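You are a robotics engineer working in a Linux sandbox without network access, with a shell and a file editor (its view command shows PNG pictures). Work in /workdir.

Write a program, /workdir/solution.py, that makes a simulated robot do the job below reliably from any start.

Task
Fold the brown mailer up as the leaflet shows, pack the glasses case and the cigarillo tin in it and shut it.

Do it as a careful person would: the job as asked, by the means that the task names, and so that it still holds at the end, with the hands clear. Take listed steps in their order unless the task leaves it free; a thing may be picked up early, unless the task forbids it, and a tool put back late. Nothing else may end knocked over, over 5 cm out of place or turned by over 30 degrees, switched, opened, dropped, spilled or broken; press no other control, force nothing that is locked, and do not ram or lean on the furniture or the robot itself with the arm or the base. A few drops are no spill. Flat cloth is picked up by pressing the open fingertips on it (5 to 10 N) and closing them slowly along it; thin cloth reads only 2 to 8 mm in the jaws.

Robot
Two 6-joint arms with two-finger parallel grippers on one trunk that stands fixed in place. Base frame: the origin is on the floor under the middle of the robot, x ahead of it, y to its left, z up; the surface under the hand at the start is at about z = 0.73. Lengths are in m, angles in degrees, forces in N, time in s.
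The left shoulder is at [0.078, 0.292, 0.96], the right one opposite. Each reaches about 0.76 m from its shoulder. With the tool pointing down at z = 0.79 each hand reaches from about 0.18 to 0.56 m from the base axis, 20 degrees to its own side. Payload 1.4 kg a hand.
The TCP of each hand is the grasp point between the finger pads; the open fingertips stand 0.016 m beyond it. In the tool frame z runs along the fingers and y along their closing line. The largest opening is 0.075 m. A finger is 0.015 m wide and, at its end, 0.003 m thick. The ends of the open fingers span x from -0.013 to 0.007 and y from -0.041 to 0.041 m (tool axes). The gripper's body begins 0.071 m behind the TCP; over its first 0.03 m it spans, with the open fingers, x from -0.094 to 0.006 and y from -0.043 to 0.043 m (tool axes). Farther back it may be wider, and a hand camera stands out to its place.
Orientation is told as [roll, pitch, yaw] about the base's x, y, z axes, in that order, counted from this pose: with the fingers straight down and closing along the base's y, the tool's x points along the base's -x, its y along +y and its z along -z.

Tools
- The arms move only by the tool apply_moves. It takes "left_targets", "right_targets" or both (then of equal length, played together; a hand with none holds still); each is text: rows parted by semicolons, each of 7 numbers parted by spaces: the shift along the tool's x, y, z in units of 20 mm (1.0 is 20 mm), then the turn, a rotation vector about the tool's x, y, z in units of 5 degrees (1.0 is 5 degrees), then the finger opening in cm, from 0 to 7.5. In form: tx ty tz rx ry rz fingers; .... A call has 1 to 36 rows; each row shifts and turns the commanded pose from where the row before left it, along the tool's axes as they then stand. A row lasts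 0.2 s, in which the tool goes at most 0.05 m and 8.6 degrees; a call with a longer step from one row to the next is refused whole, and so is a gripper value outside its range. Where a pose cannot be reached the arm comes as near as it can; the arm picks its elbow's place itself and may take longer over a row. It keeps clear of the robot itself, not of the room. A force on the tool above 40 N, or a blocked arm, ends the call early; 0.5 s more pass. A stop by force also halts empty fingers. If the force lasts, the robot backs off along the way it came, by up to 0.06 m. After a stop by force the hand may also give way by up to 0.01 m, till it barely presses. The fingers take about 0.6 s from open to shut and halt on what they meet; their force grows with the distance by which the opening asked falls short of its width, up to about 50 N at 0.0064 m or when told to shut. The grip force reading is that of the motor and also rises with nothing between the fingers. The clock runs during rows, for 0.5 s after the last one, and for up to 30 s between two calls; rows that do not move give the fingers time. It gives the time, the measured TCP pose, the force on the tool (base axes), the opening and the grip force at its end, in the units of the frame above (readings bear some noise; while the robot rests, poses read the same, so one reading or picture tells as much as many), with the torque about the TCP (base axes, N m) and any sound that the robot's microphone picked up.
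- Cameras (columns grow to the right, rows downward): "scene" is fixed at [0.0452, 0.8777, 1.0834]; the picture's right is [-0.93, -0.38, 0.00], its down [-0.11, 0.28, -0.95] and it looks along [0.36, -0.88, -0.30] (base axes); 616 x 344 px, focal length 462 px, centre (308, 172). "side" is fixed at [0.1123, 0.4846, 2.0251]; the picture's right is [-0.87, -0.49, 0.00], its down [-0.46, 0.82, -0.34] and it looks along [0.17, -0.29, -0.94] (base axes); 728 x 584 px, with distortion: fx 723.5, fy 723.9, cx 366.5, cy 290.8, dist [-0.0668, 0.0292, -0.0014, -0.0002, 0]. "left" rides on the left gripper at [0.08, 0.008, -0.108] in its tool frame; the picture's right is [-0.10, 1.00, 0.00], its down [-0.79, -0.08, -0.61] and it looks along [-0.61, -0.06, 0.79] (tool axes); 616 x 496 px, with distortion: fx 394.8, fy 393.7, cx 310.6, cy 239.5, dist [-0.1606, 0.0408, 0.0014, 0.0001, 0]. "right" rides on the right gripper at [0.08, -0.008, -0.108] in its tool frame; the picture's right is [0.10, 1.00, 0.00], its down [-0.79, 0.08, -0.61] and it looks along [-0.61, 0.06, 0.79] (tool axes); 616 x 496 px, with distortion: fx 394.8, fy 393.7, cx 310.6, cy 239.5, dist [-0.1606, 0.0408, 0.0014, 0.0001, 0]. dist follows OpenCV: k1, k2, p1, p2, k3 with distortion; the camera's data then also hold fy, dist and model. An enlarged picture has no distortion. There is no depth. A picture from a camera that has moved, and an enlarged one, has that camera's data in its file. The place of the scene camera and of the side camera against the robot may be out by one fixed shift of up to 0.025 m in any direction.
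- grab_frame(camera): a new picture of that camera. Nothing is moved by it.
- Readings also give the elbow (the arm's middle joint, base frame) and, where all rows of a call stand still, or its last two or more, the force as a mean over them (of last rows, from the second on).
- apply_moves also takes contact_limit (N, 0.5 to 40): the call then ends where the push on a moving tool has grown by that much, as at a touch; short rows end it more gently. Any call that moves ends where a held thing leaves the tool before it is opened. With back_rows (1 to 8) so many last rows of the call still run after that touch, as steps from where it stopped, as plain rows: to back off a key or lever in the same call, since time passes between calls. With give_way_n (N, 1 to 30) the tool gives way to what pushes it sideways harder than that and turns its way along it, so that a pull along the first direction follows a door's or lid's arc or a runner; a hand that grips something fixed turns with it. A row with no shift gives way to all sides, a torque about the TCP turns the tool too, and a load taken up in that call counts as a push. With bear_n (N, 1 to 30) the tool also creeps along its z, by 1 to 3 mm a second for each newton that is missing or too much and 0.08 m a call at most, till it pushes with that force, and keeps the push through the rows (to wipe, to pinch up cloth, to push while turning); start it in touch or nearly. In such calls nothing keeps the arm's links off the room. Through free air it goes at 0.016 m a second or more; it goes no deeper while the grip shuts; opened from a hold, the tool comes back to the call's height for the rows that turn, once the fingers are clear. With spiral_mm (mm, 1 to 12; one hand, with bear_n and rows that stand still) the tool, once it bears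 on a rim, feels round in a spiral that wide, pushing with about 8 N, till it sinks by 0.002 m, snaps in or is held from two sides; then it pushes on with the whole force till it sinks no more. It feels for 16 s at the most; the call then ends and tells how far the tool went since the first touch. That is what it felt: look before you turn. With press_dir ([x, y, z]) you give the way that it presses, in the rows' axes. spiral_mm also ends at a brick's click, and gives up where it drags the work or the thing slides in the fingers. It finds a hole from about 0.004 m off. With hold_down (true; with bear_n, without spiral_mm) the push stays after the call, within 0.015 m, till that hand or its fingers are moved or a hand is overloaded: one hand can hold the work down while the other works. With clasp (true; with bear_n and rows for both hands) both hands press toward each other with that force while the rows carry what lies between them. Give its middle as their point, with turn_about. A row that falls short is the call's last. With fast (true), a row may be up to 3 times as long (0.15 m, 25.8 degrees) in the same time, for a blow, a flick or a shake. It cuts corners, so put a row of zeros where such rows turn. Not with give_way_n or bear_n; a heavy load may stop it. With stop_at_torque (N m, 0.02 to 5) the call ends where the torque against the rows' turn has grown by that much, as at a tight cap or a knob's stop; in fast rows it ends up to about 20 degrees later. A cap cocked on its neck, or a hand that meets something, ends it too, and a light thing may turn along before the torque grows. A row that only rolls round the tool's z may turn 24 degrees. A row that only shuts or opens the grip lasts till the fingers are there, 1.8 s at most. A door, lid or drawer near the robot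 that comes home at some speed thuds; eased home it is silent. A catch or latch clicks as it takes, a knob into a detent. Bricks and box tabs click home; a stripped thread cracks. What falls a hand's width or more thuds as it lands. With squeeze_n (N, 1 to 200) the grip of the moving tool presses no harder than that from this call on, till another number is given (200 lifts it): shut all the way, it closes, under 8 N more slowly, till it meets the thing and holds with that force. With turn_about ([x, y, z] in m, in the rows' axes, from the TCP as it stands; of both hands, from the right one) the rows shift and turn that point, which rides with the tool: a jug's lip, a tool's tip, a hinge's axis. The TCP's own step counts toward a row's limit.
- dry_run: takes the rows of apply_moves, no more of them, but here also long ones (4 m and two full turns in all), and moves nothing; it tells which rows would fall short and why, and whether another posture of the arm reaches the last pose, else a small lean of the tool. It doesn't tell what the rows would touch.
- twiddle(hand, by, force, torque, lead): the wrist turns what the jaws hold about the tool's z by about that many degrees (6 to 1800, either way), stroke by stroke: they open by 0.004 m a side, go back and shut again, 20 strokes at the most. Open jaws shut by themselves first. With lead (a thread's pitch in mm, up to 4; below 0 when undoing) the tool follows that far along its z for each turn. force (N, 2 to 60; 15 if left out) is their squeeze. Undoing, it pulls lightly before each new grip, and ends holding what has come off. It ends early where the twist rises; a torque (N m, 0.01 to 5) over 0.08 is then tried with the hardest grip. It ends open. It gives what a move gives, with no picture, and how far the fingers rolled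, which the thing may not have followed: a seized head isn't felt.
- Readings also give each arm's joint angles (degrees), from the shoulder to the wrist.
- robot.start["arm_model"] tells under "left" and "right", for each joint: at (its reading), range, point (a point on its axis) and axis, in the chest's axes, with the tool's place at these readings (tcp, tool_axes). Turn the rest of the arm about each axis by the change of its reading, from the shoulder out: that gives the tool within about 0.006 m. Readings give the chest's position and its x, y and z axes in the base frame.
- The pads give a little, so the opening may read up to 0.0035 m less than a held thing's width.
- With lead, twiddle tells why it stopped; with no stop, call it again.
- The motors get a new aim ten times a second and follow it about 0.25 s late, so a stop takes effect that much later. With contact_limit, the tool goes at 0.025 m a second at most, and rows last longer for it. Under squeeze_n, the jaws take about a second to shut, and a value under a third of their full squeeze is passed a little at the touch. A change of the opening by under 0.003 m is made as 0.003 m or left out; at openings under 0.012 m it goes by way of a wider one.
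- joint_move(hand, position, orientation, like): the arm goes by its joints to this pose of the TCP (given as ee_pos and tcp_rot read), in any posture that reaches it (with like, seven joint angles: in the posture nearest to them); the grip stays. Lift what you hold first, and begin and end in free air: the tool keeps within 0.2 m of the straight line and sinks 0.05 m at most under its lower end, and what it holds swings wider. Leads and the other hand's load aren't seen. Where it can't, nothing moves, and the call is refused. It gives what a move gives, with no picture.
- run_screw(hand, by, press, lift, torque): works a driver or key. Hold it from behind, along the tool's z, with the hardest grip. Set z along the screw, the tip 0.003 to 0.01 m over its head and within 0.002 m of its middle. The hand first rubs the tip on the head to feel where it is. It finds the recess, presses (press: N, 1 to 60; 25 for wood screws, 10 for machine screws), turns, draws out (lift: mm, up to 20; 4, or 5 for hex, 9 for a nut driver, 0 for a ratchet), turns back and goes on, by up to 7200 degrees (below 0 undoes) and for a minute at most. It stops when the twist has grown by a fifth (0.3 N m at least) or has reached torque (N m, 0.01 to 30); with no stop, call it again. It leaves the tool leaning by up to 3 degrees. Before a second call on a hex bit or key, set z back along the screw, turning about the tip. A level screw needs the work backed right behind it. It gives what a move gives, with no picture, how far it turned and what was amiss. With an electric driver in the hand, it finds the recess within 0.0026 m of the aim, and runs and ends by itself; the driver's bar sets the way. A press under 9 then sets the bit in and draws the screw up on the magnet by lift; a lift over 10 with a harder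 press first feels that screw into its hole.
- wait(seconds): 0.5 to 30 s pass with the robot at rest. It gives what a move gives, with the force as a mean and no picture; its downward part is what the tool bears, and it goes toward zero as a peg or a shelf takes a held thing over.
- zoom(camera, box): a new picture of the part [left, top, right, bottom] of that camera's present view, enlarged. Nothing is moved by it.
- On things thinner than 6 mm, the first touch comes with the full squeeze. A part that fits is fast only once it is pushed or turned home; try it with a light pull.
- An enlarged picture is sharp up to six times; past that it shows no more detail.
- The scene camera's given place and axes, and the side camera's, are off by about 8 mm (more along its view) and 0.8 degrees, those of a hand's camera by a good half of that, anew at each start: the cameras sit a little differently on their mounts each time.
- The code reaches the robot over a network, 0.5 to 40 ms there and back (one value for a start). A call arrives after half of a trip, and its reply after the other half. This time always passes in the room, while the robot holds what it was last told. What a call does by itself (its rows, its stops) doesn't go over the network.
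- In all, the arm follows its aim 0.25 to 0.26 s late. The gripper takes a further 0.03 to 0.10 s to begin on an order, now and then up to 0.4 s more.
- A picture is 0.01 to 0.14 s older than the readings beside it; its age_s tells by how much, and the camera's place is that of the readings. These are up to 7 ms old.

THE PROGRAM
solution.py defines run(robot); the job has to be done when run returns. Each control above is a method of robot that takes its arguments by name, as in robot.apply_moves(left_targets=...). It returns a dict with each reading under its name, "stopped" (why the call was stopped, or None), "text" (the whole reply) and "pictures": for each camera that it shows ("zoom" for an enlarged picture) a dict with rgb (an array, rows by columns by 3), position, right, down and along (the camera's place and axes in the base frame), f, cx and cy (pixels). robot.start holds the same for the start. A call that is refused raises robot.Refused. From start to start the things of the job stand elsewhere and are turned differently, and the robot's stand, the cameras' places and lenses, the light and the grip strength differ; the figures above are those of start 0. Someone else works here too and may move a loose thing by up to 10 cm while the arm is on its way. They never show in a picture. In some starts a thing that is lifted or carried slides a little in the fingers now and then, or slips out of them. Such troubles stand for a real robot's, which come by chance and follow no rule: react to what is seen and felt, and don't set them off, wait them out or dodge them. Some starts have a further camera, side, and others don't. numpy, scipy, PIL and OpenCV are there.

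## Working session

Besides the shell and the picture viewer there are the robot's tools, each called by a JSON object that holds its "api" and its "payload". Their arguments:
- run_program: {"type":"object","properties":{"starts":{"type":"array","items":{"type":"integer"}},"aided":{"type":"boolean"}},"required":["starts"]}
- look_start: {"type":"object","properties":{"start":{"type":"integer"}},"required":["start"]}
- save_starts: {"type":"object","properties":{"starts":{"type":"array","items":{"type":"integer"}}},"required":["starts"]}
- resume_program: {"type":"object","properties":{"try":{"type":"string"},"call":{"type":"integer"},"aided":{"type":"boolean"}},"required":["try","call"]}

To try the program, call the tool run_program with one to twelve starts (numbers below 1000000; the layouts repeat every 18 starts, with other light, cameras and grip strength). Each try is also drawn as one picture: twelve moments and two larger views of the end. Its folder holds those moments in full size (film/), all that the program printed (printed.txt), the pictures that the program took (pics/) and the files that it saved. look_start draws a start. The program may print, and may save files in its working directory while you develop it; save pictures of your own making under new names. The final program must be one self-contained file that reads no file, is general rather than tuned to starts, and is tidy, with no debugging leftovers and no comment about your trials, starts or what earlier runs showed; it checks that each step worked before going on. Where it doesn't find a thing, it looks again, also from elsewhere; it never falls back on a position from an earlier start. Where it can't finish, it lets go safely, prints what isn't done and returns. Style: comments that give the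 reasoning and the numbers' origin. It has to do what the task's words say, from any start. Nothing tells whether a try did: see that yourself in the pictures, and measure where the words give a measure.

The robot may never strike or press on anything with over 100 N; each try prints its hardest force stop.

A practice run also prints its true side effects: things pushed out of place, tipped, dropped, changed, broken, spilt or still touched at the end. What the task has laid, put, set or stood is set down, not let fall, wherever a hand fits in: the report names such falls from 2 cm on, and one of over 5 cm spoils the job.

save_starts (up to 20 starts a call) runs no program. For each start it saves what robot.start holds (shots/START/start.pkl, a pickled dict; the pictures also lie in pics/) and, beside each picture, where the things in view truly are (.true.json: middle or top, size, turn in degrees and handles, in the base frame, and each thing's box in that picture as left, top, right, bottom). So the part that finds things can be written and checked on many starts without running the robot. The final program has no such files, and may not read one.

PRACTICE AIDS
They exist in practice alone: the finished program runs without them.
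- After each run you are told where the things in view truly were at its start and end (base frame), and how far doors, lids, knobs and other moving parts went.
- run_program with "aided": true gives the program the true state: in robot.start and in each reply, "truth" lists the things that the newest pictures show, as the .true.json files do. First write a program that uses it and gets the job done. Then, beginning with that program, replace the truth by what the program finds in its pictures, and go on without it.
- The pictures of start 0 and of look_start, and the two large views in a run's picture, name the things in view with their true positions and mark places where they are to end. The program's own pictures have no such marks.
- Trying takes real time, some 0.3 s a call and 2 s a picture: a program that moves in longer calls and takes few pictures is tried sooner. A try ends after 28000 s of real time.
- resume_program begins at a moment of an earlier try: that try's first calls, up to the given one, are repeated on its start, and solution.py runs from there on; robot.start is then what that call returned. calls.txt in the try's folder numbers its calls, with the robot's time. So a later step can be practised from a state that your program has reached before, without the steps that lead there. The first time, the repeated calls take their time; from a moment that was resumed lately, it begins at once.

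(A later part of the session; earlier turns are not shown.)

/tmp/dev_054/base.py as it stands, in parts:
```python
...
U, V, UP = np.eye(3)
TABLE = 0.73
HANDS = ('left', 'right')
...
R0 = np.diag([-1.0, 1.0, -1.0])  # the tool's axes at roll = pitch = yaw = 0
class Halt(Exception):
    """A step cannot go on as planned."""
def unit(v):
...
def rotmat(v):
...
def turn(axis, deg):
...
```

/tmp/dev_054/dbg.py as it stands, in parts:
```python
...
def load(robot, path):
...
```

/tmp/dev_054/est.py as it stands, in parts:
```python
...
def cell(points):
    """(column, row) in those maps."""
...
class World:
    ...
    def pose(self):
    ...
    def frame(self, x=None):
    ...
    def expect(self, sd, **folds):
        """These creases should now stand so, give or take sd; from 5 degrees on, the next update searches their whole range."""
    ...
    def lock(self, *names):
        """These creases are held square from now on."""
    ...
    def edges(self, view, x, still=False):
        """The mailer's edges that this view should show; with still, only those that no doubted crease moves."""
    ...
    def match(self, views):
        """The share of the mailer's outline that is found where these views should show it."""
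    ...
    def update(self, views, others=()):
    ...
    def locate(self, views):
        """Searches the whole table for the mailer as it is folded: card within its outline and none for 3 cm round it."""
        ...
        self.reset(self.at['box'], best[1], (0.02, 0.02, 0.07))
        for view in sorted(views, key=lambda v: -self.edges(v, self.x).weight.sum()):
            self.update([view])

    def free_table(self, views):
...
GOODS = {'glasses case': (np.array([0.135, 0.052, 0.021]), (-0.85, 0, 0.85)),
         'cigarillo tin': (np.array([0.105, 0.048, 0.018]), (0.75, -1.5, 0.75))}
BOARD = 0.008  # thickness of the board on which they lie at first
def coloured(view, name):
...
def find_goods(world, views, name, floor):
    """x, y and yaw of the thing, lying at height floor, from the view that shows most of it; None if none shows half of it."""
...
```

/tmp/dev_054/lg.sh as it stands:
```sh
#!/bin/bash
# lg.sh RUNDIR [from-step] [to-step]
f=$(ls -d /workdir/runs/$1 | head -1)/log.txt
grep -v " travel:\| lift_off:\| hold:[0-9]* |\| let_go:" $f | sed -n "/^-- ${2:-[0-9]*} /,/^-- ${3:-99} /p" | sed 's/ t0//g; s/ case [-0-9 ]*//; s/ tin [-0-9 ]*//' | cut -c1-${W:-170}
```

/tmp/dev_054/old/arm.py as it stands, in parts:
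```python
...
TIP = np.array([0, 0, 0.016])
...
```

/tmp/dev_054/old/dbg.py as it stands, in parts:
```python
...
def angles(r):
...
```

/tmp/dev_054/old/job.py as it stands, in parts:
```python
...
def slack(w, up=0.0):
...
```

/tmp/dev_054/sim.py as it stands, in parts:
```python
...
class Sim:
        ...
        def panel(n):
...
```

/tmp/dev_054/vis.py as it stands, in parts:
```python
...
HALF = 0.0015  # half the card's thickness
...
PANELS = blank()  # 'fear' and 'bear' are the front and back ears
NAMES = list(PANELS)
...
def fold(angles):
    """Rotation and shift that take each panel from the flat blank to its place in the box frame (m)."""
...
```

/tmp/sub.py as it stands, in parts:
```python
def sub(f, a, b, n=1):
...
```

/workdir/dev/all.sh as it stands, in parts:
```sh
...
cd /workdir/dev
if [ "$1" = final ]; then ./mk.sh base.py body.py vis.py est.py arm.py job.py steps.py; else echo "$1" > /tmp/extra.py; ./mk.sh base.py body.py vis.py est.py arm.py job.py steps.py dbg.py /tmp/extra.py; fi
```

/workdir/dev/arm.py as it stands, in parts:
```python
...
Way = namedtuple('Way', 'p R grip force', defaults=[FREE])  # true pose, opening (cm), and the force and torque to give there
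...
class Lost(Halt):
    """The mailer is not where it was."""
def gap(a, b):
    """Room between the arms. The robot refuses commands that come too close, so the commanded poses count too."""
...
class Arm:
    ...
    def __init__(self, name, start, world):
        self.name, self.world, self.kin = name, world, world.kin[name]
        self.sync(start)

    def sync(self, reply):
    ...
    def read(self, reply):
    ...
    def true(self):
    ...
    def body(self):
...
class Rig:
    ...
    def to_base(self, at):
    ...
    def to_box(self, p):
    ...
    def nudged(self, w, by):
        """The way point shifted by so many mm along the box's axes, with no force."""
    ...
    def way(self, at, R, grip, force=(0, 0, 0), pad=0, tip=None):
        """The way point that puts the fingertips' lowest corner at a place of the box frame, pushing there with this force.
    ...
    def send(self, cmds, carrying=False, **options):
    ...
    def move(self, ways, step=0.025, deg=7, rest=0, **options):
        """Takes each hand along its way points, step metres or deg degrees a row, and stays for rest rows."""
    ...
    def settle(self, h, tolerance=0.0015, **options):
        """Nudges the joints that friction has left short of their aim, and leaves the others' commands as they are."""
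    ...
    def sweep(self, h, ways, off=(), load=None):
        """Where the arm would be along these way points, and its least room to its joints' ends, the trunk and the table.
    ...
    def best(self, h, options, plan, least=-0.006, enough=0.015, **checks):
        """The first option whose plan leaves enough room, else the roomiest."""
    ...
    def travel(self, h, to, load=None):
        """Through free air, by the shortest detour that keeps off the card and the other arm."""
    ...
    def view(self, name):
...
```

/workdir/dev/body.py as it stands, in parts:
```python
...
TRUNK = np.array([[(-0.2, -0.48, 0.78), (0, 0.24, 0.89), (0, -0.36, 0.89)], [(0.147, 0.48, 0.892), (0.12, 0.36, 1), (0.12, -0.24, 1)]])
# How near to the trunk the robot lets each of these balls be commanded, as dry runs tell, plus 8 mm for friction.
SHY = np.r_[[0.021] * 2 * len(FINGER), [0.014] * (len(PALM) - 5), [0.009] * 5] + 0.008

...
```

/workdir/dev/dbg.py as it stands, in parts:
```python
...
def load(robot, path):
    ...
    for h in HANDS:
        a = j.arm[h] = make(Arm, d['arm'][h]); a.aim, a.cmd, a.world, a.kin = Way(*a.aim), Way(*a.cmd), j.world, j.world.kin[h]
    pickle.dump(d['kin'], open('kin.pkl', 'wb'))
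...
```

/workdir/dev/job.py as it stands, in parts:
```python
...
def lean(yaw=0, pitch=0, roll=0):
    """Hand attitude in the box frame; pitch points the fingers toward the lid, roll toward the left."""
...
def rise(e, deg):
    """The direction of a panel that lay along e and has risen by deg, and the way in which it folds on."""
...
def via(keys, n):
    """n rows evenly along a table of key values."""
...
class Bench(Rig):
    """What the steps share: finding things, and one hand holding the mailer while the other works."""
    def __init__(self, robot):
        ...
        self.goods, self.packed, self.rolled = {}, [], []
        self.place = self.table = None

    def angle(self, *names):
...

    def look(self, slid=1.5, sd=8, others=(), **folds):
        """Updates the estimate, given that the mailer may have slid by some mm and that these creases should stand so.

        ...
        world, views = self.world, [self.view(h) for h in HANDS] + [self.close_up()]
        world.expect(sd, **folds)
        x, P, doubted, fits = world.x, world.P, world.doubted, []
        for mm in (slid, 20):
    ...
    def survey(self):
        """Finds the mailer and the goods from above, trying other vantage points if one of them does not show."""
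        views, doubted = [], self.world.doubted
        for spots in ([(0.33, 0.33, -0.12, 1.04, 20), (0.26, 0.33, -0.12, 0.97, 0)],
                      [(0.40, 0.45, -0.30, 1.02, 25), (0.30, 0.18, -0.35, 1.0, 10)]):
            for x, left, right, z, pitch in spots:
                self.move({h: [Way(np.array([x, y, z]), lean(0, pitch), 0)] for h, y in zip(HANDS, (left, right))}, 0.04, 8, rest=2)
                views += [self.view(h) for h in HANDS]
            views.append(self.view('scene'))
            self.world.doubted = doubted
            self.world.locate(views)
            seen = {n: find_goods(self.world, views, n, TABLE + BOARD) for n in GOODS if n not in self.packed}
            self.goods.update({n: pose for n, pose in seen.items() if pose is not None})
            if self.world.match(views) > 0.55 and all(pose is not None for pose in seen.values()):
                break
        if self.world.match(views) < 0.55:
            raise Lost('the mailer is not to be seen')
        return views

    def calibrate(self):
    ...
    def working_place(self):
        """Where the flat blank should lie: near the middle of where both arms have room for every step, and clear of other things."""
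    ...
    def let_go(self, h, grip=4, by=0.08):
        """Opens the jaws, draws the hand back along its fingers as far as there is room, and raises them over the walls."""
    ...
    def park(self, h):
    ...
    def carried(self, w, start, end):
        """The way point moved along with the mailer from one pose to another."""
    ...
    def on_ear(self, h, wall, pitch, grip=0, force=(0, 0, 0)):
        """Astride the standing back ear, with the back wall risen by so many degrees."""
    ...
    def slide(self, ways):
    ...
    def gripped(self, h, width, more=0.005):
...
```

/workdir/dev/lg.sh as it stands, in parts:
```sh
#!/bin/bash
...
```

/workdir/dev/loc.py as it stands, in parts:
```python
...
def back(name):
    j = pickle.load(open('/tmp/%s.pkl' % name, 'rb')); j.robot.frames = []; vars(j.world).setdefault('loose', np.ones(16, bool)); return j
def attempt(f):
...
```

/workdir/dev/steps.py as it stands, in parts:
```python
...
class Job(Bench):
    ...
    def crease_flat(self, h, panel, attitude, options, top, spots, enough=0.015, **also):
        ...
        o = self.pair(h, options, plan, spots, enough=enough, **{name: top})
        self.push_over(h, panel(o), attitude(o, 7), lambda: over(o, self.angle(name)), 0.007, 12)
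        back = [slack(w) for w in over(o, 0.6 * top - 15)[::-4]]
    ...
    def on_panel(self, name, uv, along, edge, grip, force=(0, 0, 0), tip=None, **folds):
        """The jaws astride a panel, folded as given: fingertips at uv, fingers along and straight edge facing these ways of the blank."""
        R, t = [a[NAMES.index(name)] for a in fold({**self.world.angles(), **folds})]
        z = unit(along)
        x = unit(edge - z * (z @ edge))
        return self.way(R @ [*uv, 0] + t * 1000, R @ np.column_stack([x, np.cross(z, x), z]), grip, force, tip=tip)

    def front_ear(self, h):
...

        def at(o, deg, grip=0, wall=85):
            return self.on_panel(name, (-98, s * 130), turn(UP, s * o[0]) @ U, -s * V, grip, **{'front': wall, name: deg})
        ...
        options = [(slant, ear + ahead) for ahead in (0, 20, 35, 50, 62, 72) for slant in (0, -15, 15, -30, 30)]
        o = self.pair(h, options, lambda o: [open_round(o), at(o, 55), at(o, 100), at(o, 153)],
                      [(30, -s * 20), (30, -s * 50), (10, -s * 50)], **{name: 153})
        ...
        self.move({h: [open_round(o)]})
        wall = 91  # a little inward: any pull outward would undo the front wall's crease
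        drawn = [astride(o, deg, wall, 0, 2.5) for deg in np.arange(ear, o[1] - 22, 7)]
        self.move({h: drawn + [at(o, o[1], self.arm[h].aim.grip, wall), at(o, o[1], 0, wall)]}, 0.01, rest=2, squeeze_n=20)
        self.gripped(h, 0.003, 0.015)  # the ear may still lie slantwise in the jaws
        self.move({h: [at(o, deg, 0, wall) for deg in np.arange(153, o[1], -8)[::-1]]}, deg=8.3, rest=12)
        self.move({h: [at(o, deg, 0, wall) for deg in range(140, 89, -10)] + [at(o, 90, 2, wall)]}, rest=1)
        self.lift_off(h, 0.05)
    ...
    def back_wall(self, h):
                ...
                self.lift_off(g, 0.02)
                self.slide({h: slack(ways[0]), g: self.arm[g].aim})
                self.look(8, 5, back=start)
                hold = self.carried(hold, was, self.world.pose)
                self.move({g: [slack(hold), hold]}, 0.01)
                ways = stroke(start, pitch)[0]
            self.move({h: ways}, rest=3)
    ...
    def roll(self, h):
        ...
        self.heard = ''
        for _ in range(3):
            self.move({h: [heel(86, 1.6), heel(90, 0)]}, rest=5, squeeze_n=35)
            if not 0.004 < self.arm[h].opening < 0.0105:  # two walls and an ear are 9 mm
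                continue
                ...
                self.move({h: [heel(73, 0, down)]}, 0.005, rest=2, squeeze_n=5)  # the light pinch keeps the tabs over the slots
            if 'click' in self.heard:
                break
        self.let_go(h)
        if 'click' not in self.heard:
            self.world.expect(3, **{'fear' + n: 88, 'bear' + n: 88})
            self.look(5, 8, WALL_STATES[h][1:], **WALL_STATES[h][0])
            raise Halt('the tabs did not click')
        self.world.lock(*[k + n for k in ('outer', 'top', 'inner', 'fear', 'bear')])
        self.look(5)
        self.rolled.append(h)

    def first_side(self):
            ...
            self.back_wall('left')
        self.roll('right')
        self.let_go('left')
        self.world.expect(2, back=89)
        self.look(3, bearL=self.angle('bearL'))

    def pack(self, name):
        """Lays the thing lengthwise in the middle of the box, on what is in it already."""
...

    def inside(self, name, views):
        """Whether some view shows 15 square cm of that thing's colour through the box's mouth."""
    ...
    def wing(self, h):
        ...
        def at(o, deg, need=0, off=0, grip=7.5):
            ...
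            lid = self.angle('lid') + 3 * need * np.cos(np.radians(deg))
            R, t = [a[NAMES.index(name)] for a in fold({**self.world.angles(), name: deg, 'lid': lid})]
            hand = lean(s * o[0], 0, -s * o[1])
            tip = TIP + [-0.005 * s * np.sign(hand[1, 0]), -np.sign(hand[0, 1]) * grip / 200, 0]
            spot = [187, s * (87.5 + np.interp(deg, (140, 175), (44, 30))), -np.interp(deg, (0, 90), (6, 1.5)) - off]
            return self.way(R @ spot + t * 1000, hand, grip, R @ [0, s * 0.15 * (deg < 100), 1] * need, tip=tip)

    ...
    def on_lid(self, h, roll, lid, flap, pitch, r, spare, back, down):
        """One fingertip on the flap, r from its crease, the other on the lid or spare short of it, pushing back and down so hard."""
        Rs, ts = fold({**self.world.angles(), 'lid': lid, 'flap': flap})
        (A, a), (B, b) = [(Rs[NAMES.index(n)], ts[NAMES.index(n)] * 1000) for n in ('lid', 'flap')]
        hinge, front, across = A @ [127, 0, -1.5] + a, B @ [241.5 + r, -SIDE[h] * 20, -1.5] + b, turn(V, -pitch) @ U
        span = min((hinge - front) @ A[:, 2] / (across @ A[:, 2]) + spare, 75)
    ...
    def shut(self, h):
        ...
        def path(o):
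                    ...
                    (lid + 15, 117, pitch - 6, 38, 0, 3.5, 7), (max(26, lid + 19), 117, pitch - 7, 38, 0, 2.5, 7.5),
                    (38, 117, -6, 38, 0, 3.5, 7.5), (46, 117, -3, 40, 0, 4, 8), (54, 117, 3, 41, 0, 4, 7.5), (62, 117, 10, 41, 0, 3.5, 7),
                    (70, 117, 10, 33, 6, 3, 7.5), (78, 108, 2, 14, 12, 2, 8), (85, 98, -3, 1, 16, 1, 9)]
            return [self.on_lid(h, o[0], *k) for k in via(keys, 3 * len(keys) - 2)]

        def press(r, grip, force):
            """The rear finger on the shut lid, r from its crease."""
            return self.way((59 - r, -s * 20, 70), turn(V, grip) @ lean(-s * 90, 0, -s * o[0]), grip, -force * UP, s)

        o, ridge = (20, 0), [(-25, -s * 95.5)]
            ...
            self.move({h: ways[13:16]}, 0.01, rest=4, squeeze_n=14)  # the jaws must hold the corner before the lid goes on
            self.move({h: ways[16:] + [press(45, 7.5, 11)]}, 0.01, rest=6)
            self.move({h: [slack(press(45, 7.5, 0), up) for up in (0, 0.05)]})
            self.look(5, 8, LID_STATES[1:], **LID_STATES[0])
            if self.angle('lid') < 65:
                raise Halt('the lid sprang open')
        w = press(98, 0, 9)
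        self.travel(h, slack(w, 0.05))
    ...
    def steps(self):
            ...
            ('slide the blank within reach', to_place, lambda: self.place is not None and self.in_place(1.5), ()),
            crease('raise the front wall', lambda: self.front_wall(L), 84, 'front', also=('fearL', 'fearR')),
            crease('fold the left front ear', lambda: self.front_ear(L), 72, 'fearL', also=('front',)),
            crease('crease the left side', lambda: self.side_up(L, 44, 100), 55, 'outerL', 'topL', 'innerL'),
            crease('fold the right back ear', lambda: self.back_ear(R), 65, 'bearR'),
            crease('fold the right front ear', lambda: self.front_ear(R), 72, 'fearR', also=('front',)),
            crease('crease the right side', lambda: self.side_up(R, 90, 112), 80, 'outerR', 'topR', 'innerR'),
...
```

```bash
cd /workdir/dev; python3 - <<'E'
exec(open('/tmp/sub.py').read())
sub('body.py', "[0.009] * 5] + 0.008", "[0.009] * 9] + 0.008")
sub('body.py', "lets each of these balls be commanded", "lets these balls and the wrist's four be commanded")
# front ear: plan as it is done
sub('steps.py', "def at(o, deg, grip=0, wall=85):", "def at(o, deg, grip=0, wall=91):  # a little inward: any pull outward would undo the front wall's crease")
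sub('steps.py', '''        wall = 91  # a little inward: any pull outward would undo the front wall's crease
        drawn = [astride(o, deg, wall, 0, 2.5) for deg in np.arange(ear, o[1] - 22, 7)]
        self.move({h: drawn + [at(o, o[1], self.arm[h].aim.grip, wall), at(o, o[1], 0, wall)]}, 0.01, rest=2, squeeze_n=20)''',
'''        drawn = [astride(o, deg, 91, 0, 2.5) for deg in np.arange(ear, o[1] - 22, 7)]
        self.move({h: drawn + [at(o, o[1], self.arm[h].aim.grip), at(o, o[1])]}, 0.01, rest=2, squeeze_n=20)''')
sub('steps.py', "[at(o, deg, 0, wall) for deg in np.arange(153", "[at(o, deg) for deg in np.arange(153")
sub('steps.py', "[at(o, deg, 0, wall) for deg in range(140, 89, -10)] + [at(o, 90, 2, wall)]", "[at(o, deg) for deg in range(140, 89, -10)] + [at(o, 90, 2)]")
sub('steps.py', "lambda o: [open_round(o), at(o, 55), at(o, 100), at(o, 153)]", "lambda o: [open_round(o)] + [at(o, deg) for deg in (max(o[1], 20), 100, 153)]")
# order
sub('steps.py', '''            crease('fold the right back ear', lambda: self.back_ear(R), 65, 'bearR'),
''', '')
sub('steps.py', '''            crease('raise the front wall',''', '''            crease('fold the right back ear', lambda: self.back_ear(R), 65, 'bearR'),
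            crease('raise the front wall',''')
sub('steps.py', "lambda: over(o, self.angle(name)), 0.007, 12)", "lambda: over(o, self.angle(name)), 0.007, 20 if name == 'front' else 12)")
# back wall slide
sub('steps.py', '''                self.slide({h: slack(ways[0]), g: self.arm[g].aim})
                self.look(8, 5, back=start)
                hold = self.carried(hold, was, self.world.pose)
                self.move({g: [slack(hold), hold]}, 0.01)
''', '''                self.slide({h: self.on_ear(h, start, pitch, 0, -2 * UP), g: self.arm[g].aim})
                hold = self.carried(hold, was, self.world.pose)
                self.move({g: [slack(hold), hold]}, 0.01)
                self.look(8, 5, back=start)
''')
# locate
sub('est.py', '''        for view in sorted(views, key=lambda v: -self.edges(v, self.x).weight.sum()):
            self.update([view])
''', '''        views = sorted(views, key=lambda v: -self.edges(v, self.x).weight.sum())
        first = 3 if self.doubted else 1  # one view is too little to tell a crease's angle
        for some in [views[:first]] + [[v] for v in views[first:]]:
            self.update(some)
''')
sub('job.py', '''        views, doubted = [], self.world.doubted
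''', '''        views, world = [], self.world
        x, P, doubted = world.x.copy(), world.P.copy(), world.doubted
''')
sub('job.py', '''            for x, left, right, z, pitch in spots:
                self.move({h: [Way(np.array([x, y, z]), lean(0, pitch), 0)] for h, y in zip(HANDS, (left, right))}, 0.04, 8, rest=2)
                views += [self.view(h) for h in HANDS]
            views.append(self.view('scene'))
            self.world.doubted = doubted
            self.world.locate(views)
            seen = {n: find_goods(self.world, views, n, TABLE + BOARD) for n in GOODS if n not in self.packed}
            self.goods.update({n: pose for n, pose in seen.items() if pose is not None})
            if self.world.match(views) > 0.55 and all(pose is not None for pose in seen.values()):
                break
        if self.world.match(views) < 0.55:
            raise Lost('the mailer is not to be seen')
        return views
''', '''            for ahead, left, right, z, pitch in spots:
                self.move({h: [Way(np.array([ahead, y, z]), lean(0, pitch), 0)] for h, y in zip(HANDS, (left, right))}, 0.04, 8, rest=2)
                views += [self.view(h) for h in HANDS]
            views.append(self.view('scene'))
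            world.x, world.P, world.doubted = x.copy(), P.copy(), doubted
            world.locate(views)
            seen = {n: find_goods(world, views, n, TABLE + BOARD) for n in GOODS if n not in self.packed}
            self.goods.update({n: pose for n, pose in seen.items() if pose is not None})
            if world.match(views) > 0.55 and all(pose is not None for pose in seen.values()):
                break
        if world.match(views) < 0.55:
            world.x, world.P, world.doubted = x, P, doubted
            raise Lost('the mailer is not to be seen')
        return views
''')
# roll
sub('steps.py', '''        for _ in range(3):
            self.move({h: [heel(86, 1.6), heel(90, 0)]}, rest=5, squeeze_n=35)
''', '''        for z, squeeze in ((84, 35), (81, 50), (78, 50), (86, 50), (80, 50)):  # the tabs may drag on the floor: then lower and harder
            self.move({h: [heel(z, 1.6), heel(z + 3, 0)]}, rest=5, squeeze_n=squeeze)
''')
sub('steps.py', '''        if 'click' not in self.heard:
            self.world.expect(3, **{'fear' + n: 88, 'bear' + n: 88})
            self.look(5, 8, WALL_STATES[h][1:], **WALL_STATES[h][0])
            raise Halt('the tabs did not click')
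        self.world.lock(*[k + n for k in ('outer', 'top', 'inner', 'fear', 'bear')])
        self.look(5)
        self.rolled.append(h)
''', '''        if 'click' in self.heard:
            self.world.lock(*[k + n for k in ('outer', 'top', 'inner', 'fear', 'bear')])
            self.rolled.append(h)
            self.look(5)
        else:
            self.world.expect(3, **{'fear' + n: 88, 'bear' + n: 88})
            self.look(5, 8, WALL_STATES[h][1:], **WALL_STATES[h][0])
''')
sub('steps.py', '''        self.roll('right')
        self.let_go('left')
        self.world.expect(2, back=89)
        self.look(3, bearL=self.angle('bearL'))
''', '''        self.roll('right')
        if self.rolled:
            self.let_go('left')
            self.world.expect(2, back=89)
            self.look(3, bearL=self.angle('bearL'))
''')
E
grep -n "heel(z, grip" -B3 -A6 steps.py | head -5; W=200 ./lg.sh 054_start3 9 10 | grep -A14 "roll:" | head -30;  W=200 ./lg.sh 054_start2 9 11 | grep "roll:"
```

```text
242-                    (22, 44, 43, 5, 4, 2.5, 4), (26, 47, 36, 0, 3.2, 2, 4), (26, 47, 30, 0, 2.4, 1, 2)]
243-            return [at(u, pitch, 99.7, *k) for u, pitch, *k in via(keys, 16)]
244-
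245:        def heel(z, grip, down=0):
246-            """At a pitch of 47 degrees the gripper's heel reaches the wall's ridge while the fingers still pinch its foot."""
421.5 #271 roll:1539 0.4s LOOK m0.91 box [0.  0.4 0.3] topL+3 
429.4 #272 roll:1540 | innerR=61 topR=99 outerR=90 fearR=90 bearR=90 box 379 182 3 | r [19 -80 32] e[-10 8 -1] g24 F[-4 1 8]
431.6 #273 roll:1543 | innerR=80 topR=86 outerR=89 box 380 182 4 t1 | r [22 -83 34] e[-10 12 -1] g19 F[-1 3 -1]
433.5 #274 roll:1543 | innerR=83 topR=84 box 381 182 4 t1 | r [22 -84 34] e[-9 11 -1] g18 F[-2 -1 -1]
435.5 #275 roll:1543 | innerR=89 topR=80 box 381 181 5 t1 | r [24 -85 34] e[-8 10 -1] g17 F[-1 3 -1]
438.4 #280 roll:1553 4.9s LOOK m0.83 box [ 0.  -0.1  0.7] topL+4 outerR+3 
438.4 #280 TROUBLE the tabs did not click
449.6 #287 recover:1799 11.6s LOOK m0.93 box [-0.  -0.3  0.8] topL+4 
449.6 #287 TROUBLE there is no room for both arms
466.5 #294 recover:1799 13.2s LOOK m0.91 box [-0.7  2.   0.3] topL+3 bearR-3 
466.5 #294 TROUBLE there is no room for both arms
484.6 #301 recover:1799 13.2s LOOK m0.92 box [-0.8  2.3  0.4] bearR-3 
Not done: raise the back wall and roll the right side (there is no room for both arms).
END 510 s
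419.4 #280 roll:1539 0.3s LOOK m0.92 box [-0.9  0.5  0.2] topL+5 
427.1 #281 roll:1540 | bearL=91 outerR=90 fearR=90 bearR=90 innerR=62 topR=98 box 377 173 1 | r [16 -81 30] e[-12 6 -3] g25 F[-4 0 8]
429.1 #282 roll:1543 | bearL=88 innerR=105 topR=75 box 380 171 4 | r [24 -91 31] e[-8 3 -4] g9 F[1 4 -3]
431.3 #283 roll:1547 | innerR=99 topR=81 box 381 171 4 | r [28 -91 25] e[-4 4 7] g9 F[-3 0 11]
432.8 #284 roll:1547 | innerR=97 topR=83 | r [28 -90 25] e[-4 5 7] g9 F[-3 -2 17]
436.8 #289 roll:1556 0.4s LOOK m0.94 box [-1.1  0.3  0.3] topL+4 
453.5 #303 roll:1539 0.4s LOOK m0.80 box [-1.   1.4  0.4] topL+5 
461.3 #304 roll:1540 | outerL=90 fearL=90 topL=99 bearL=90 innerL=61 box 382 170 3 | l [15 85 25] e[-13 -2 -8] g26 F[-8 1 13]
463.2 #305 roll:1543 | topL=74 innerL=106 topR=84 box 385 169 2 | l [20 93 26] e[-12 -2 -9] g9 F[-3 -1 0]
464.9 #306 roll:1547 | topL=88 innerL=92 | l [26 93 20] e[-6 -2 2] g9 F[-11 -1 24]
466.4 #307 roll:1547 | topL=90 innerL=90 | l [27 93 20] e[-4 -2 2] g9 F[-7 0 30]
470.6 #312 roll:1556 0.5s LOOK m0.90 box [-0.8  1.4  0.2]  
```

```bash
cd /workdir/dev; python3 - <<'E'
exec(open('/tmp/sub.py').read())
sub('steps.py', "heel(z + 3, 0)", "heel(z + 4, 0)")
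sub('steps.py', "((84, 35), (81, 50), (78, 50), (86, 50), (80, 50))", "((83, 35), (81, 50), (78, 50), (84, 50), (80, 50))")
s = open('steps.py').read()
a = s.index("    def pack(self, name):"); b = s.index("    def inside(self, name, views):")
new = '''    def jaws(self, pose, floor, end, slant, grip):
        """Across a thing that lies so, slanting toward one end so that the box's walls are missed; the tips 3 mm above its floor."""
        R = rotmat(UP * (pose[2] + np.pi * end)) @ lean(0, slant)
        return Way([*pose[:2], floor + 0.003] + unit(R[:, 0] * [1, 1, 0]) * 0.002 - R @ (TIP + [0.005, 0, 0]), R, grip)

    def spot(self, h, name, floor, was):
        """Where the hand's camera sees the thing, the same way round as it was."""
        now = find_goods(self.world, [self.view(h)], name, floor)
        if now is None:
            raise Lost('the %s is not where it was' % name)
        return now - UP * np.pi * np.round((now[2] - was[2]) / np.pi)

    def pick_up(self, h, name, put):
        """Grips the thing in its middle and lifts it a little. Gives the slant of the hand."""
        if name not in self.goods:
            raise Lost('the %s is not to be seen' % name)

        def pick(o):
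            return self.jaws(self.goods[name], floor, *o, 7.5)

        def vantage(slant):
            """From 11 cm the camera sees both ends, and the more upright the better."""
            R = self.jaws(self.goods[name], floor, o[0], slant, 0).R
            return Way([*self.goods[name][:2], floor + 0.02] - R @ [-0.035, 0, 0.11], R, 7.5)

        for _ in range(4):  # until it is still seen, from just above, where the hand has gone for it
            on_board = name in self.board and np.linalg.norm((self.goods[name] - self.board[name])[:2]) < 0.03
            floor = TABLE + BOARD * on_board
            o = self.best(h, [(end, slant) for slant in (20, 30, 10, 40) for end in (0, 1)], lambda o: [pick(o)] + put(o[1]))
            self.travel(h, vantage(self.best(h, (0, 10, 20, 30, 40), lambda slant: [vantage(slant)], off=NAMES)))
            was, self.goods[name] = self.goods[name], self.spot(h, name, floor, self.goods[name])
            if (np.abs(self.goods[name] - was) < [0.02, 0.02, 0.2]).all():
                self.travel(h, slack(pick(o), 0.03))
                self.settle(h)
                near = self.spot(h, name, floor, self.goods[name])
                if (np.abs(near - self.goods[name]) < [0.02, 0.02, 0.2]).all():
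                    break
                self.goods[name] = near
        else:
            raise Lost('the %s does not stay where it is seen' % name)
        self.move({h: [pick(o)]}, 0.008)
        self.move({h: [pick(o)._replace(grip=0)]}, rest=4, squeeze_n=25)
        self.gripped(h, GOODS[name][0][1])
        self.move({h: [slack(pick(o), 0.03)._replace(grip=0)]}, carrying=True)
        return o[1]

    def pack(self, name):
        """Lays the thing lengthwise on what is in the box already, in the very middle: the wings come down 10 mm from its ends."""
        h, size = 'right', GOODS[name][0]
        arm, wide = self.arm[h], size[1] * 100 + 0.7
        level = TABLE + 2 * HALF + sum(GOODS[n][0][2] for n in self.packed)
        high, off = TABLE + 0.095 - level, np.zeros(3)  # the walls are 68 mm high

        def put(slant, grip=0, up=0):
            return slack(self.jaws(np.r_[self.to_base([-2, 0, 0])[:2], self.world.pose[2] + np.pi / 2] - off, level, 0, slant, grip), up)

        self.park('left')
        slant = self.pick_up(h, name, lambda slant: [put(slant, wide, high), put(slant, wide)])
        R = arm.aim.R
        self.load = np.array([[*(R.T @ (UP * 0.007 + unit(R[:, 0] * [1, 1, 0]) * d) + TIP), 0.025] for d in (-0.05, 0, 0.05)])
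        self.travel(h, self.nudged(put(slant, 0, high), [-35, -200, 0]))
        self.look()
        self.gripped(h, size[1])
        self.move({h: [self.nudged(put(slant, 0, high), -20 * U), put(slant, 0, high)]})
        self.settle(h)
        # It may have been gripped off its middle, or have slid in the jaws since.
        middle, astray = np.r_[self.to_base([-2, 0, 0])[:2], self.world.pose[2] + np.pi / 2], arm.true()[0] - arm.aim.p
        along = self.world.frame()[0][:, 1]
        off = along * np.clip((self.spot(h, name, level + high + astray[2], middle) - middle - astray) @ along, -0.03, 0.03)
        self.move({h: [put(slant, 0, high - 0.01)]})
        self.settle(h)
        self.move({h: [put(slant, 0, 0.012), put(slant, 0, -0.002)]}, 0.012, rest=1)
        self.load = None
        self.move({h: [put(slant, wide)]}, rest=2)
        self.move({h: [put(slant, wide, high), self.nudged(put(slant, wide, high), [-20, -20, 10])]})
        if not self.inside(name, self.look(3)):
            raise Lost('the %s is not in the box' % name)
        self.packed.append(name)

'''
open('steps.py', 'w').write(s[:a] + new + s[b:])
E
grep -n "load\|carrying" arm.py job.py steps.py
```

```text
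arm.py:152:    def send(self, cmds, carrying=False, **options):
arm.py:168:            if 'left the tool' in why and not carrying:
arm.py:169:                # Card that slides between the jaws passes for a lost load; the stop has reset both commands.
arm.py:212:    def sweep(self, h, ways, off=(), load=None):
arm.py:215:        off names panels that the arm must keep off; load gives the balls, in the tool frame, of what it carries."""
arm.py:229:            if load is not None:
arm.py:230:                b = np.vstack([b, np.column_stack([w.p + load[:, :3] @ w.R.T, load[:, 3]])])
arm.py:258:    def travel(self, h, to, load=None):
arm.py:264:            return self.room(h, [a] + fill(a, self.swing(h, a, b) + [b], 0.02, 12), off=NAMES, load=load)
arm.py:289:        self.move({h: route}, 0.04, 8, **({'squeeze_n': 50} if load is None else {'carrying': True}))
steps.py:330:        self.move({h: [slack(pick(o), 0.03)._replace(grip=0)]}, carrying=True)
steps.py:346:        self.load = np.array([[*(R.T @ (UP * 0.007 + unit(R[:, 0] * [1, 1, 0]) * d) + TIP), 0.025] for d in (-0.05, 0, 0.05)])
steps.py:359:        self.load = None
```

```bash
cd /workdir/dev; for s in 2 5 8; do W=150 ./lg.sh 054_start$s 11 13 | grep "LOOK\|best"; done
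```

```text
   best (0, 30)
491.6 #326 pack:1608 0.4s LOOK m0.81 box [-0.7  2.4 -0.3]  
503.7 #337 pack:1615 0.4s LOOK m0.97 box [-0.6  0.8  0.3]  
   best (0, 30)
523.7 #352 pack:1608 0.4s LOOK m0.83 box [-0.6  0.3  0.3]  
535.5 #363 pack:1615 0.4s LOOK m0.97 box [-0.5  0.3  0.3]  
   best (1, 30)
494.8 #322 pack:1608 0.8s LOOK m0.79 box [ 0.2  0.8 -0.3]  
507.5 #333 pack:1615 0.4s LOOK m0.94 box [ 0.9 -0.7  0.1]  
   best (1, 30)
532.1 #348 pack:1608 0.5s LOOK m0.87 box [ 0.7 -1.1  0. ]  
544.2 #359 pack:1615 0.4s LOOK m0.96 box [ 0.8 -0.9  0.1]  
   best (0, 30)
   best (0, 30)
495.7 #326 pack:1608 0.8s LOOK m0.77 box [ 0.7  6.4 -0.4]  
508.1 #337 pack:1615 0.4s LOOK m0.95 box [-0.1  4.1 -0. ]  
   best (0, 30)
525.3 #348 pack:1608 0.8s LOOK m0.80 box [-0.1  3.4 -0.2]  
535.7 #357 pack:1615 0.4s LOOK m0.94 box [-0.1  2.7 -0.2]  
```

```bash
cd /workdir/dev; python3 - <<'E'
exec(open('/tmp/sub.py').read())
sub('arm.py', "        self.name, self.world, self.kin = name, world, world.kin[name]\n", "        self.name, self.world, self.kin = name, world, world.kin[name]\n        self.load = None  # the name of the thing that it carries\n")
sub('arm.py', "def send(self, cmds, carrying=False, **options):", "def send(self, cmds, **options):")
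sub('arm.py', "if 'left the tool' in why and not carrying:", "if 'left the tool' in why and not any(arm.load for arm in self.arm.values()):")
sub('arm.py', "def sweep(self, h, ways, off=(), load=None):", "def sweep(self, h, ways, off=()):")
sub('arm.py', "off names panels that the arm must keep off; load gives the balls, in the tool frame, of what it carries.", "off names panels that the arm and its load must keep off.")
sub('arm.py', '''            if load is not None:
                b = np.vstack([b, np.column_stack([w.p + load[:, :3] @ w.R.T, load[:, 3]])])
''', '''            if arm.load:
                b = np.vstack([b, *[[*(w.p + w.R @ TIP + UP * 0.007 + unit(w.R[:, 0] * [1, 1, 0]) * d), 0.025] for d in (-0.05, 0, 0.05)]])
''')
sub('arm.py', "def travel(self, h, to, load=None):", "def travel(self, h, to):")
sub('arm.py', "off=NAMES, load=load)", "off=NAMES)")
sub('arm.py', "**({'squeeze_n': 50} if load is None else {'carrying': True}))", "squeeze_n=25 if self.arm[h].load else 50)")
sub('steps.py', '''        self.move({h: [slack(pick(o), 0.03)._replace(grip=0)]}, carrying=True)
''', '''        self.arm[h].load = name
        self.move({h: [slack(pick(o), 0.03)._replace(grip=0)]})
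''')
sub('steps.py', '''        R = arm.aim.R
        self.load = np.array([[*(R.T @ (UP * 0.007 + unit(R[:, 0] * [1, 1, 0]) * d) + TIP), 0.025] for d in (-0.05, 0, 0.05)])
''', '')
sub('steps.py', "        self.load = None\n", "        arm.load = None\n")
sub('job.py', '''        world.expect(sd, **folds)
        x, P, doubted, fits''', '''        for view, name in product(views, [arm.load for arm in self.arm.values() if arm.load]):
            view.hidden |= cv2.dilate(coloured(view, name), np.ones((15, 15)))
        world.expect(sd, **folds)
        x, P, doubted, fits''')
sub('dbg.py', "a.world, a.kin = Way(*a.aim), Way(*a.cmd), j.world, j.world.kin[h]", "a.world, a.kin = Way(*a.aim), Way(*a.cmd), j.world, j.world.kin[h]; vars(a).setdefault('load', None)")
sub('loc.py', "vars(j.world).setdefault('loose', np.ones(16, bool));", "[vars(a).setdefault('load', None) for a in j.arm.values()];")
# shut
sub('steps.py', '''(54, 117, 3, 41, 0, 4, 7.5), (62, 117, 10, 41, 0, 3.5, 7),
                    (70, 117, 10, 33, 6, 3, 7.5), (78, 108, 2, 14, 12, 2, 8), (85, 98, -3, 1, 16, 1, 9)]''', '''(54, 117, 5, 41, 0, 4, 7.5), (62, 117, 14, 40, 0, 3, 7),
                    (70, 115, 18, 32, 0, 1.5, 7)]''')
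sub('steps.py', '''        def press(r, grip, force):
            """The rear finger on the shut lid, r from its crease."""
            return self.way((59 - r, -s * 20, 70), turn(V, grip) @ lean(-s * 90, 0, -s * o[0]), grip, -force * UP, s)
''', '''        def press(lid, r, pitch, grip, force):
            """The rear finger alone, square on the lid at r from its crease; a push along the lid would make it slide."""
            along, t = rise(U, 90 + lid)
            at = np.array([57.5, -s * 20, 68]) + along * r - t * 2
            return self.way(at, turn(V, -pitch) @ lean(-s * 90, 0, -s * o[0]), grip, force * t, s)
''')
sub('steps.py', '''            self.move({h: ways[16:] + [press(45, 7.5, 11)]}, 0.01, rest=6)
            self.move({h: [slack(press(45, 7.5, 0), up) for up in (0, 0.05)]})
''', '''            down = [press(*k) for k in via([(74, 64, 12, 6.5, 8), (80, 64, 4, 7.5, 9), (91, 64, -4, 7.5, 11)], 7)]
            self.move({h: ways[16:] + down}, 0.01, rest=6)
            self.move({h: [slack(down[-1], up) for up in (0, 0.05)]})
''')
sub('steps.py', "w = press(98, 0, 9)", "w = press(90, 98, 0, 0, 9)")
E
grep -n "def hands_off" -A12 steps.py; python3 - <<'E'
exec(open('/workdir/dev/off.py').read())
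j=ck('054_start5',16); h='left'
for k in [(38, 117, -6, 38, 0, 3.5, 7.5), (46, 117, -3, 40, 0, 4, 8),(54, 117, 5, 41, 0, 4, 7.5), (62, 117, 14, 40, 0, 3, 7),(70, 115, 18, 32, 0, 1.5, 7)]:
    w=j.on_lid(h,20,*k)
    tips=[j.to_box(w.p+w.R@(TIP+[0,s*w.grip/200,0])) for s in (1,-1)]
    print(k, w.grip.round(1), tips, np.hypot(tips[0][0]-57.5,tips[0][2]-68).round())
Rs,ts=fold({**j.world.angles(),'lid':70}); A,a=Rs[NAMES.index('lid')],ts[NAMES.index('lid')]*1000
print(A@[127,0,-1.5]+a, A@[127+64,0,-1.5]+a, j.angle('back'))
al,t=rise(U,160); print(np.array([57.5,0,68])+al*64-t*2)
E
```

```text
535:    def hands_off(self):
536-        """Frees both hands and raises them; goods that are still in the jaws are set down first."""
537-        for h, arm in self.arm.items():
538-            low = (arm.aim.p + arm.aim.R @ TIP)[2] - TABLE
539-            if arm.aim.grip == 0 and arm.opening > 0.03:
540-                self.move({h: [slack(arm.aim, 0.003 - low)]}, 0.01)
541-            if low < 0.2:
542-                self.let_go(h, max(arm.aim.grip, 3) if arm.aim.grip else max(arm.opening * 100 + 0.7, 3), 0.04)
543-
544-    def recover(self, trouble, creases, states):
545-        self.hands_off()
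546-        self.world.expect(15, **{n: self.angle(n) for n in creases})
547-        if not isinstance(trouble, Lost):
(38, 117, -6, 38, 0, 3.5, 7.5) 4.9 [array([ 23. , -23.8, 124.2]), array([-25.8, -23.8, 129.4])] 66.0
(46, 117, -3, 40, 0, 4, 8) 5.6 [array([ 22.3, -23.8, 111.9]), array([-33.8, -23.8, 114.9])] 56.0
(54, 117, 5, 41, 0, 4, 7.5) 5.7 [array([ 17.9, -23.8, 105.3]), array([-39.3, -23.8, 100.3])] 54.0
(62, 117, 14, 40, 0, 3, 7) 5.5 [array([ 10.8, -23.8, 100.4]), array([-42.6, -23.8,  87.1])] 57.0
(70, 115, 18, 32, 0, 1.5, 7) 4.9 [array([  0.8, -23.8,  95.7]), array([-45.9, -23.8,  80.5])] 63.0
[61.2  0.  70.9] [ 1.6  0.  94.2] 88.62368049894337
[-2.   0.  91.8]
```

```bash
cd /workdir/dev; python3 - <<'E'
exec(open('/tmp/sub.py').read())
sub('steps.py', '''            along, t = rise(U, 90 + lid)
            at = np.array([57.5, -s * 20, 68]) + along * r - t * 2
            return self.way(at, turn(V, -pitch) @ lean(-s * 90, 0, -s * o[0]), grip, force * t, s)
''', '''            R, t = self.panel('lid', lid=lid)
            return self.way(R @ [127 + r, -s * 20, -1] + t, turn(V, -pitch) @ lean(-s * 90, 0, -s * o[0]), grip, force * R[:, 2], s)
''')
sub('job.py', '''    def look(self, slid''', '''    def panel(self, name, **folds):
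        """The axes and the shift that take a point of the flat blank to where it is on this panel, folded so."""
        Rs, ts = fold({**self.world.angles(), **folds})
        return Rs[NAMES.index(name)], ts[NAMES.index(name)] * 1000

    def look(self, slid''')
sub('steps.py', '''        R, t = [a[NAMES.index(name)] for a in fold({**self.world.angles(), **folds})]
''', '''        R, t = self.panel(name, **folds)
''')
sub('steps.py', "self.way(R @ [*uv, 0] + t * 1000,", "self.way(R @ [*uv, 0] + t,")
sub('steps.py', '''            R, t = [a[NAMES.index(name)] for a in fold({**self.world.angles(), name: deg, 'lid': lid})]
''', '''            R, t = self.panel(name, lid=lid, **{name: deg})
''')
sub('steps.py', "self.way(R @ spot + t * 1000,", "self.way(R @ spot + t,")
sub('steps.py', '''        Rs, ts = fold({**self.world.angles(), 'lid': lid, 'flap': flap})
        (A, a), (B, b) = [(Rs[NAMES.index(n)], ts[NAMES.index(n)] * 1000) for n in ('lid', 'flap')]
''', '''        (A, a), (B, b) = [self.panel(n, lid=lid, flap=flap) for n in ('lid', 'flap')]
''')
sub('steps.py', '''        """Frees both hands and raises them; goods that are still in the jaws are set down first."""
        for h, arm in self.arm.items():
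            low = (arm.aim.p + arm.aim.R @ TIP)[2] - TABLE
            if arm.aim.grip == 0 and arm.opening > 0.03:
                self.move({h: [slack(arm.aim, 0.003 - low)]}, 0.01)
            if low < 0.2:
''', '''        """Frees both hands and raises them; a thing that is still in the jaws is first put back."""
        for h, arm in self.arm.items():
            if arm.load and arm.opening > 0.03:
                self.travel(h, slack(self.taken_from, 0.03))
                self.move({h: [self.taken_from]}, 0.008, rest=1)
            arm.load = None
            if (arm.aim.p + arm.aim.R @ TIP)[2] < TABLE + 0.2:
''')
sub('steps.py', '''        self.move({h: [pick(o)._replace(grip=0)]}, rest=4, squeeze_n=25)
''', '''        self.taken_from = pick(o)._replace(grip=0)
        self.move({h: [self.taken_from]}, rest=4, squeeze_n=25)
''')
sub('steps.py', "self.move({h: [slack(pick(o), 0.03)._replace(grip=0)]})", "self.move({h: [slack(self.taken_from, 0.03)]})")
sub('job.py', "self.place = self.table = None", "self.place = self.table = self.board = self.taken_from = None")
E
cat > feas.py <<'E'
# planning feasibility of each step at a place, with the arm errors of real calibrations
exec(open('/workdir/dev/off.py').read())
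STATES = [('bearR', lambda j: j.back_ear('right'), dict(bearL=88)),
 ('front', lambda j: j.front_wall('left'), dict(bearR=88)),
 ('fearL', lambda j: j.front_ear('left'), dict(front=87, fearL=-16, fearR=-16)),
 ('sideL', lambda j: j.side_up('left', 44, 100), dict(fearL=85)),
 ('fearR', lambda j: j.front_ear('right'), dict(outerL=23, topL=40, innerL=5)),
 ('sideR', lambda j: j.side_up('right', 90, 112), dict(fearR=85)),
 ('back', lambda j: j.back_wall('left'), dict(outerR=48, topR=53, innerR=6))]
def probe(j, act):
    out = {}
    def hold(h, w): out['hold'] = (j.to_box(w.p + w.R @ TIP)[:2].round(), Rotation.from_matrix(j.world.frame()[0].T @ w.R @ R0.T).as_euler('xyz', degrees=True).round()); out['w'] = (h, w)
    def pair(h, options, plan, spots, off=(), *a, **k):
        o = Bench.pair(j, h, options, plan, spots, off, *a, **k); mine = j.sweep(h, plan(o), off); body = j.sweep(*[out['w'][0], [out['w'][1]]])
        out.update(o=o, spare=(mine.spare, body.spare + .005, gap(mine, body)), ways=plan(o)); raise Stop
    j.hold, j.pair = hold, pair
    try: act(j)
    except Stop: pass
    except Halt: out['spare'] = (-.099,)
    return out
def setup(run, pose, **folds):
    j = ck(run, 1); W = j.world; W.x[W.at['box']] = [pose[0], pose[1], np.radians(pose[2])]; W.x[W.at['fold']] = 0; W.expect(1, **folds); return j
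def table(run, pose, only=None, loud=False):
    folds, line = {}, ''
    for name, act, f in STATES:
        folds.update(f)
        if only and name not in only: continue
        r = probe(setup(run, pose, **folds), act)
        line += ' %s %3.0f%s' % (name, min(r['spare']) * 1000, 'mhg'[np.argmin(r['spare'])]) + (' %s %s\n' % (r.get('o'), r.get('hold')) if loud else '')
    return '%s %s:%s' % (run[4:], pose, line)
def many(jobs):
    from multiprocessing import Pool
    with Pool(8) as p:
        for l in p.starmap(table, jobs): print(l)
E
nproc; cd /tmp; time OMP_NUM_THREADS=1 python3 - <<'E'
exec(open('/workdir/dev/feas.py').read())
jobs=[]
for s in (0,2,3,5,8,9,11,13):
    j=ck('054_start%d'%s,2); p=j.working_place(); jobs.append(('054_start%d'%s,(round(p[0],3),round(p[1],3),round(np.degrees(p[2])))))
many(jobs)
E
```

```text
2
start0 (np.float64(0.355), np.float64(0.22), -2): bearR  40g front   6g fearL  29g sideL  52m fearR  17m sideR  29g back  21g
start2 (np.float64(0.355), np.float64(0.17), -8): bearR  26m front  11g fearL  26h sideL  35h fearR   3m sideR  23g back  10g
start3 (np.float64(0.385), np.float64(0.17), -2): bearR  18g front  11g fearL  29g sideL  58m fearR  32m sideR  17m back  22h
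start5 (np.float64(0.385), np.float64(0.17), -2): bearR  18g front  11g fearL  29g sideL  55m fearR  32m sideR  20m back  22h
start8 (np.float64(0.38), np.float64(0.17), -2): bearR  22m front  11g fearL  29g sideL  58m fearR  29m sideR  23g back  21g
start9 (np.float64(0.375), np.float64(0.24), 1): bearR  34g front   6g fearL  29g sideL  43h fearR  10m sideR  17m back  29h
start11 (np.float64(0.335), np.float64(0.21), -8): bearR  30g front  -5m fearL  17g sideL  18h fearR -99m sideR  21m back   9g
start13 (np.float64(0.38), np.float64(0.17), -2): bearR  21m front  11g fearL  29g sideL  59m fearR  25m sideR  23g back  16h
real	0m8.295s
user	0m14.817s
sys	0m0.362s
```

```bash
cd /tmp; time OMP_NUM_THREADS=1 python3 - <<'E' > /tmp/map.txt
exec(open('/workdir/dev/feas.py').read())
many([('054_start11',(x,y,hd)) for x in (.335,.35,.365) for y in (.09,.13,.17,.21,.25) for hd in (-16,-8,0,8)])
E
sed 's/start11//; s/bearR//;s/front//;s/fear.//g;s/side.//g;s/back//' /tmp/map.txt | paste - - | column -t | cut -c1-200; python3 - <<'E'
exec(open('/workdir/dev/off.py').read())
import json
ims=[]
for s in (11,2):
    j=ck('054_start%d'%s,2); T=np.clip(j.table/0.05*255,0,255).astype(np.uint8); im=cv2.cvtColor(cv2.resize(T,None,fx=3,fy=3,interpolation=cv2.INTER_NEAREST),cv2.COLOR_GRAY2BGR)
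    for pose,col in ((j.world.pose.copy(),(0,160,0)),(j.working_place(),(0,0,255))):
        Rs,ts=fold({})
        for R,t,p in zip(Rs,ts,PANELS.values()):
            P=(p.outline@R[:,:2].T+t)@rotmat(UP*pose[2]).T+[*pose[:2],0]
            cv2.polylines(im,[((cell(P)+.5)*3).astype(np.int32)],True,col,1)
    a=(cell([0.1,-0.3,0])*3).astype(int); b=(cell([0.85,0.6,0])*3).astype(int)
    ims.append(im[a[1]:b[1],a[0]:b[0]][::-1,::-1])
cv2.imwrite('/workdir/pics/a.png',np.hstack(ims))
E
```

```text
real	0m54.131s
user	1m46.074s
sys	0m0.697s
bash: column: command not found
```

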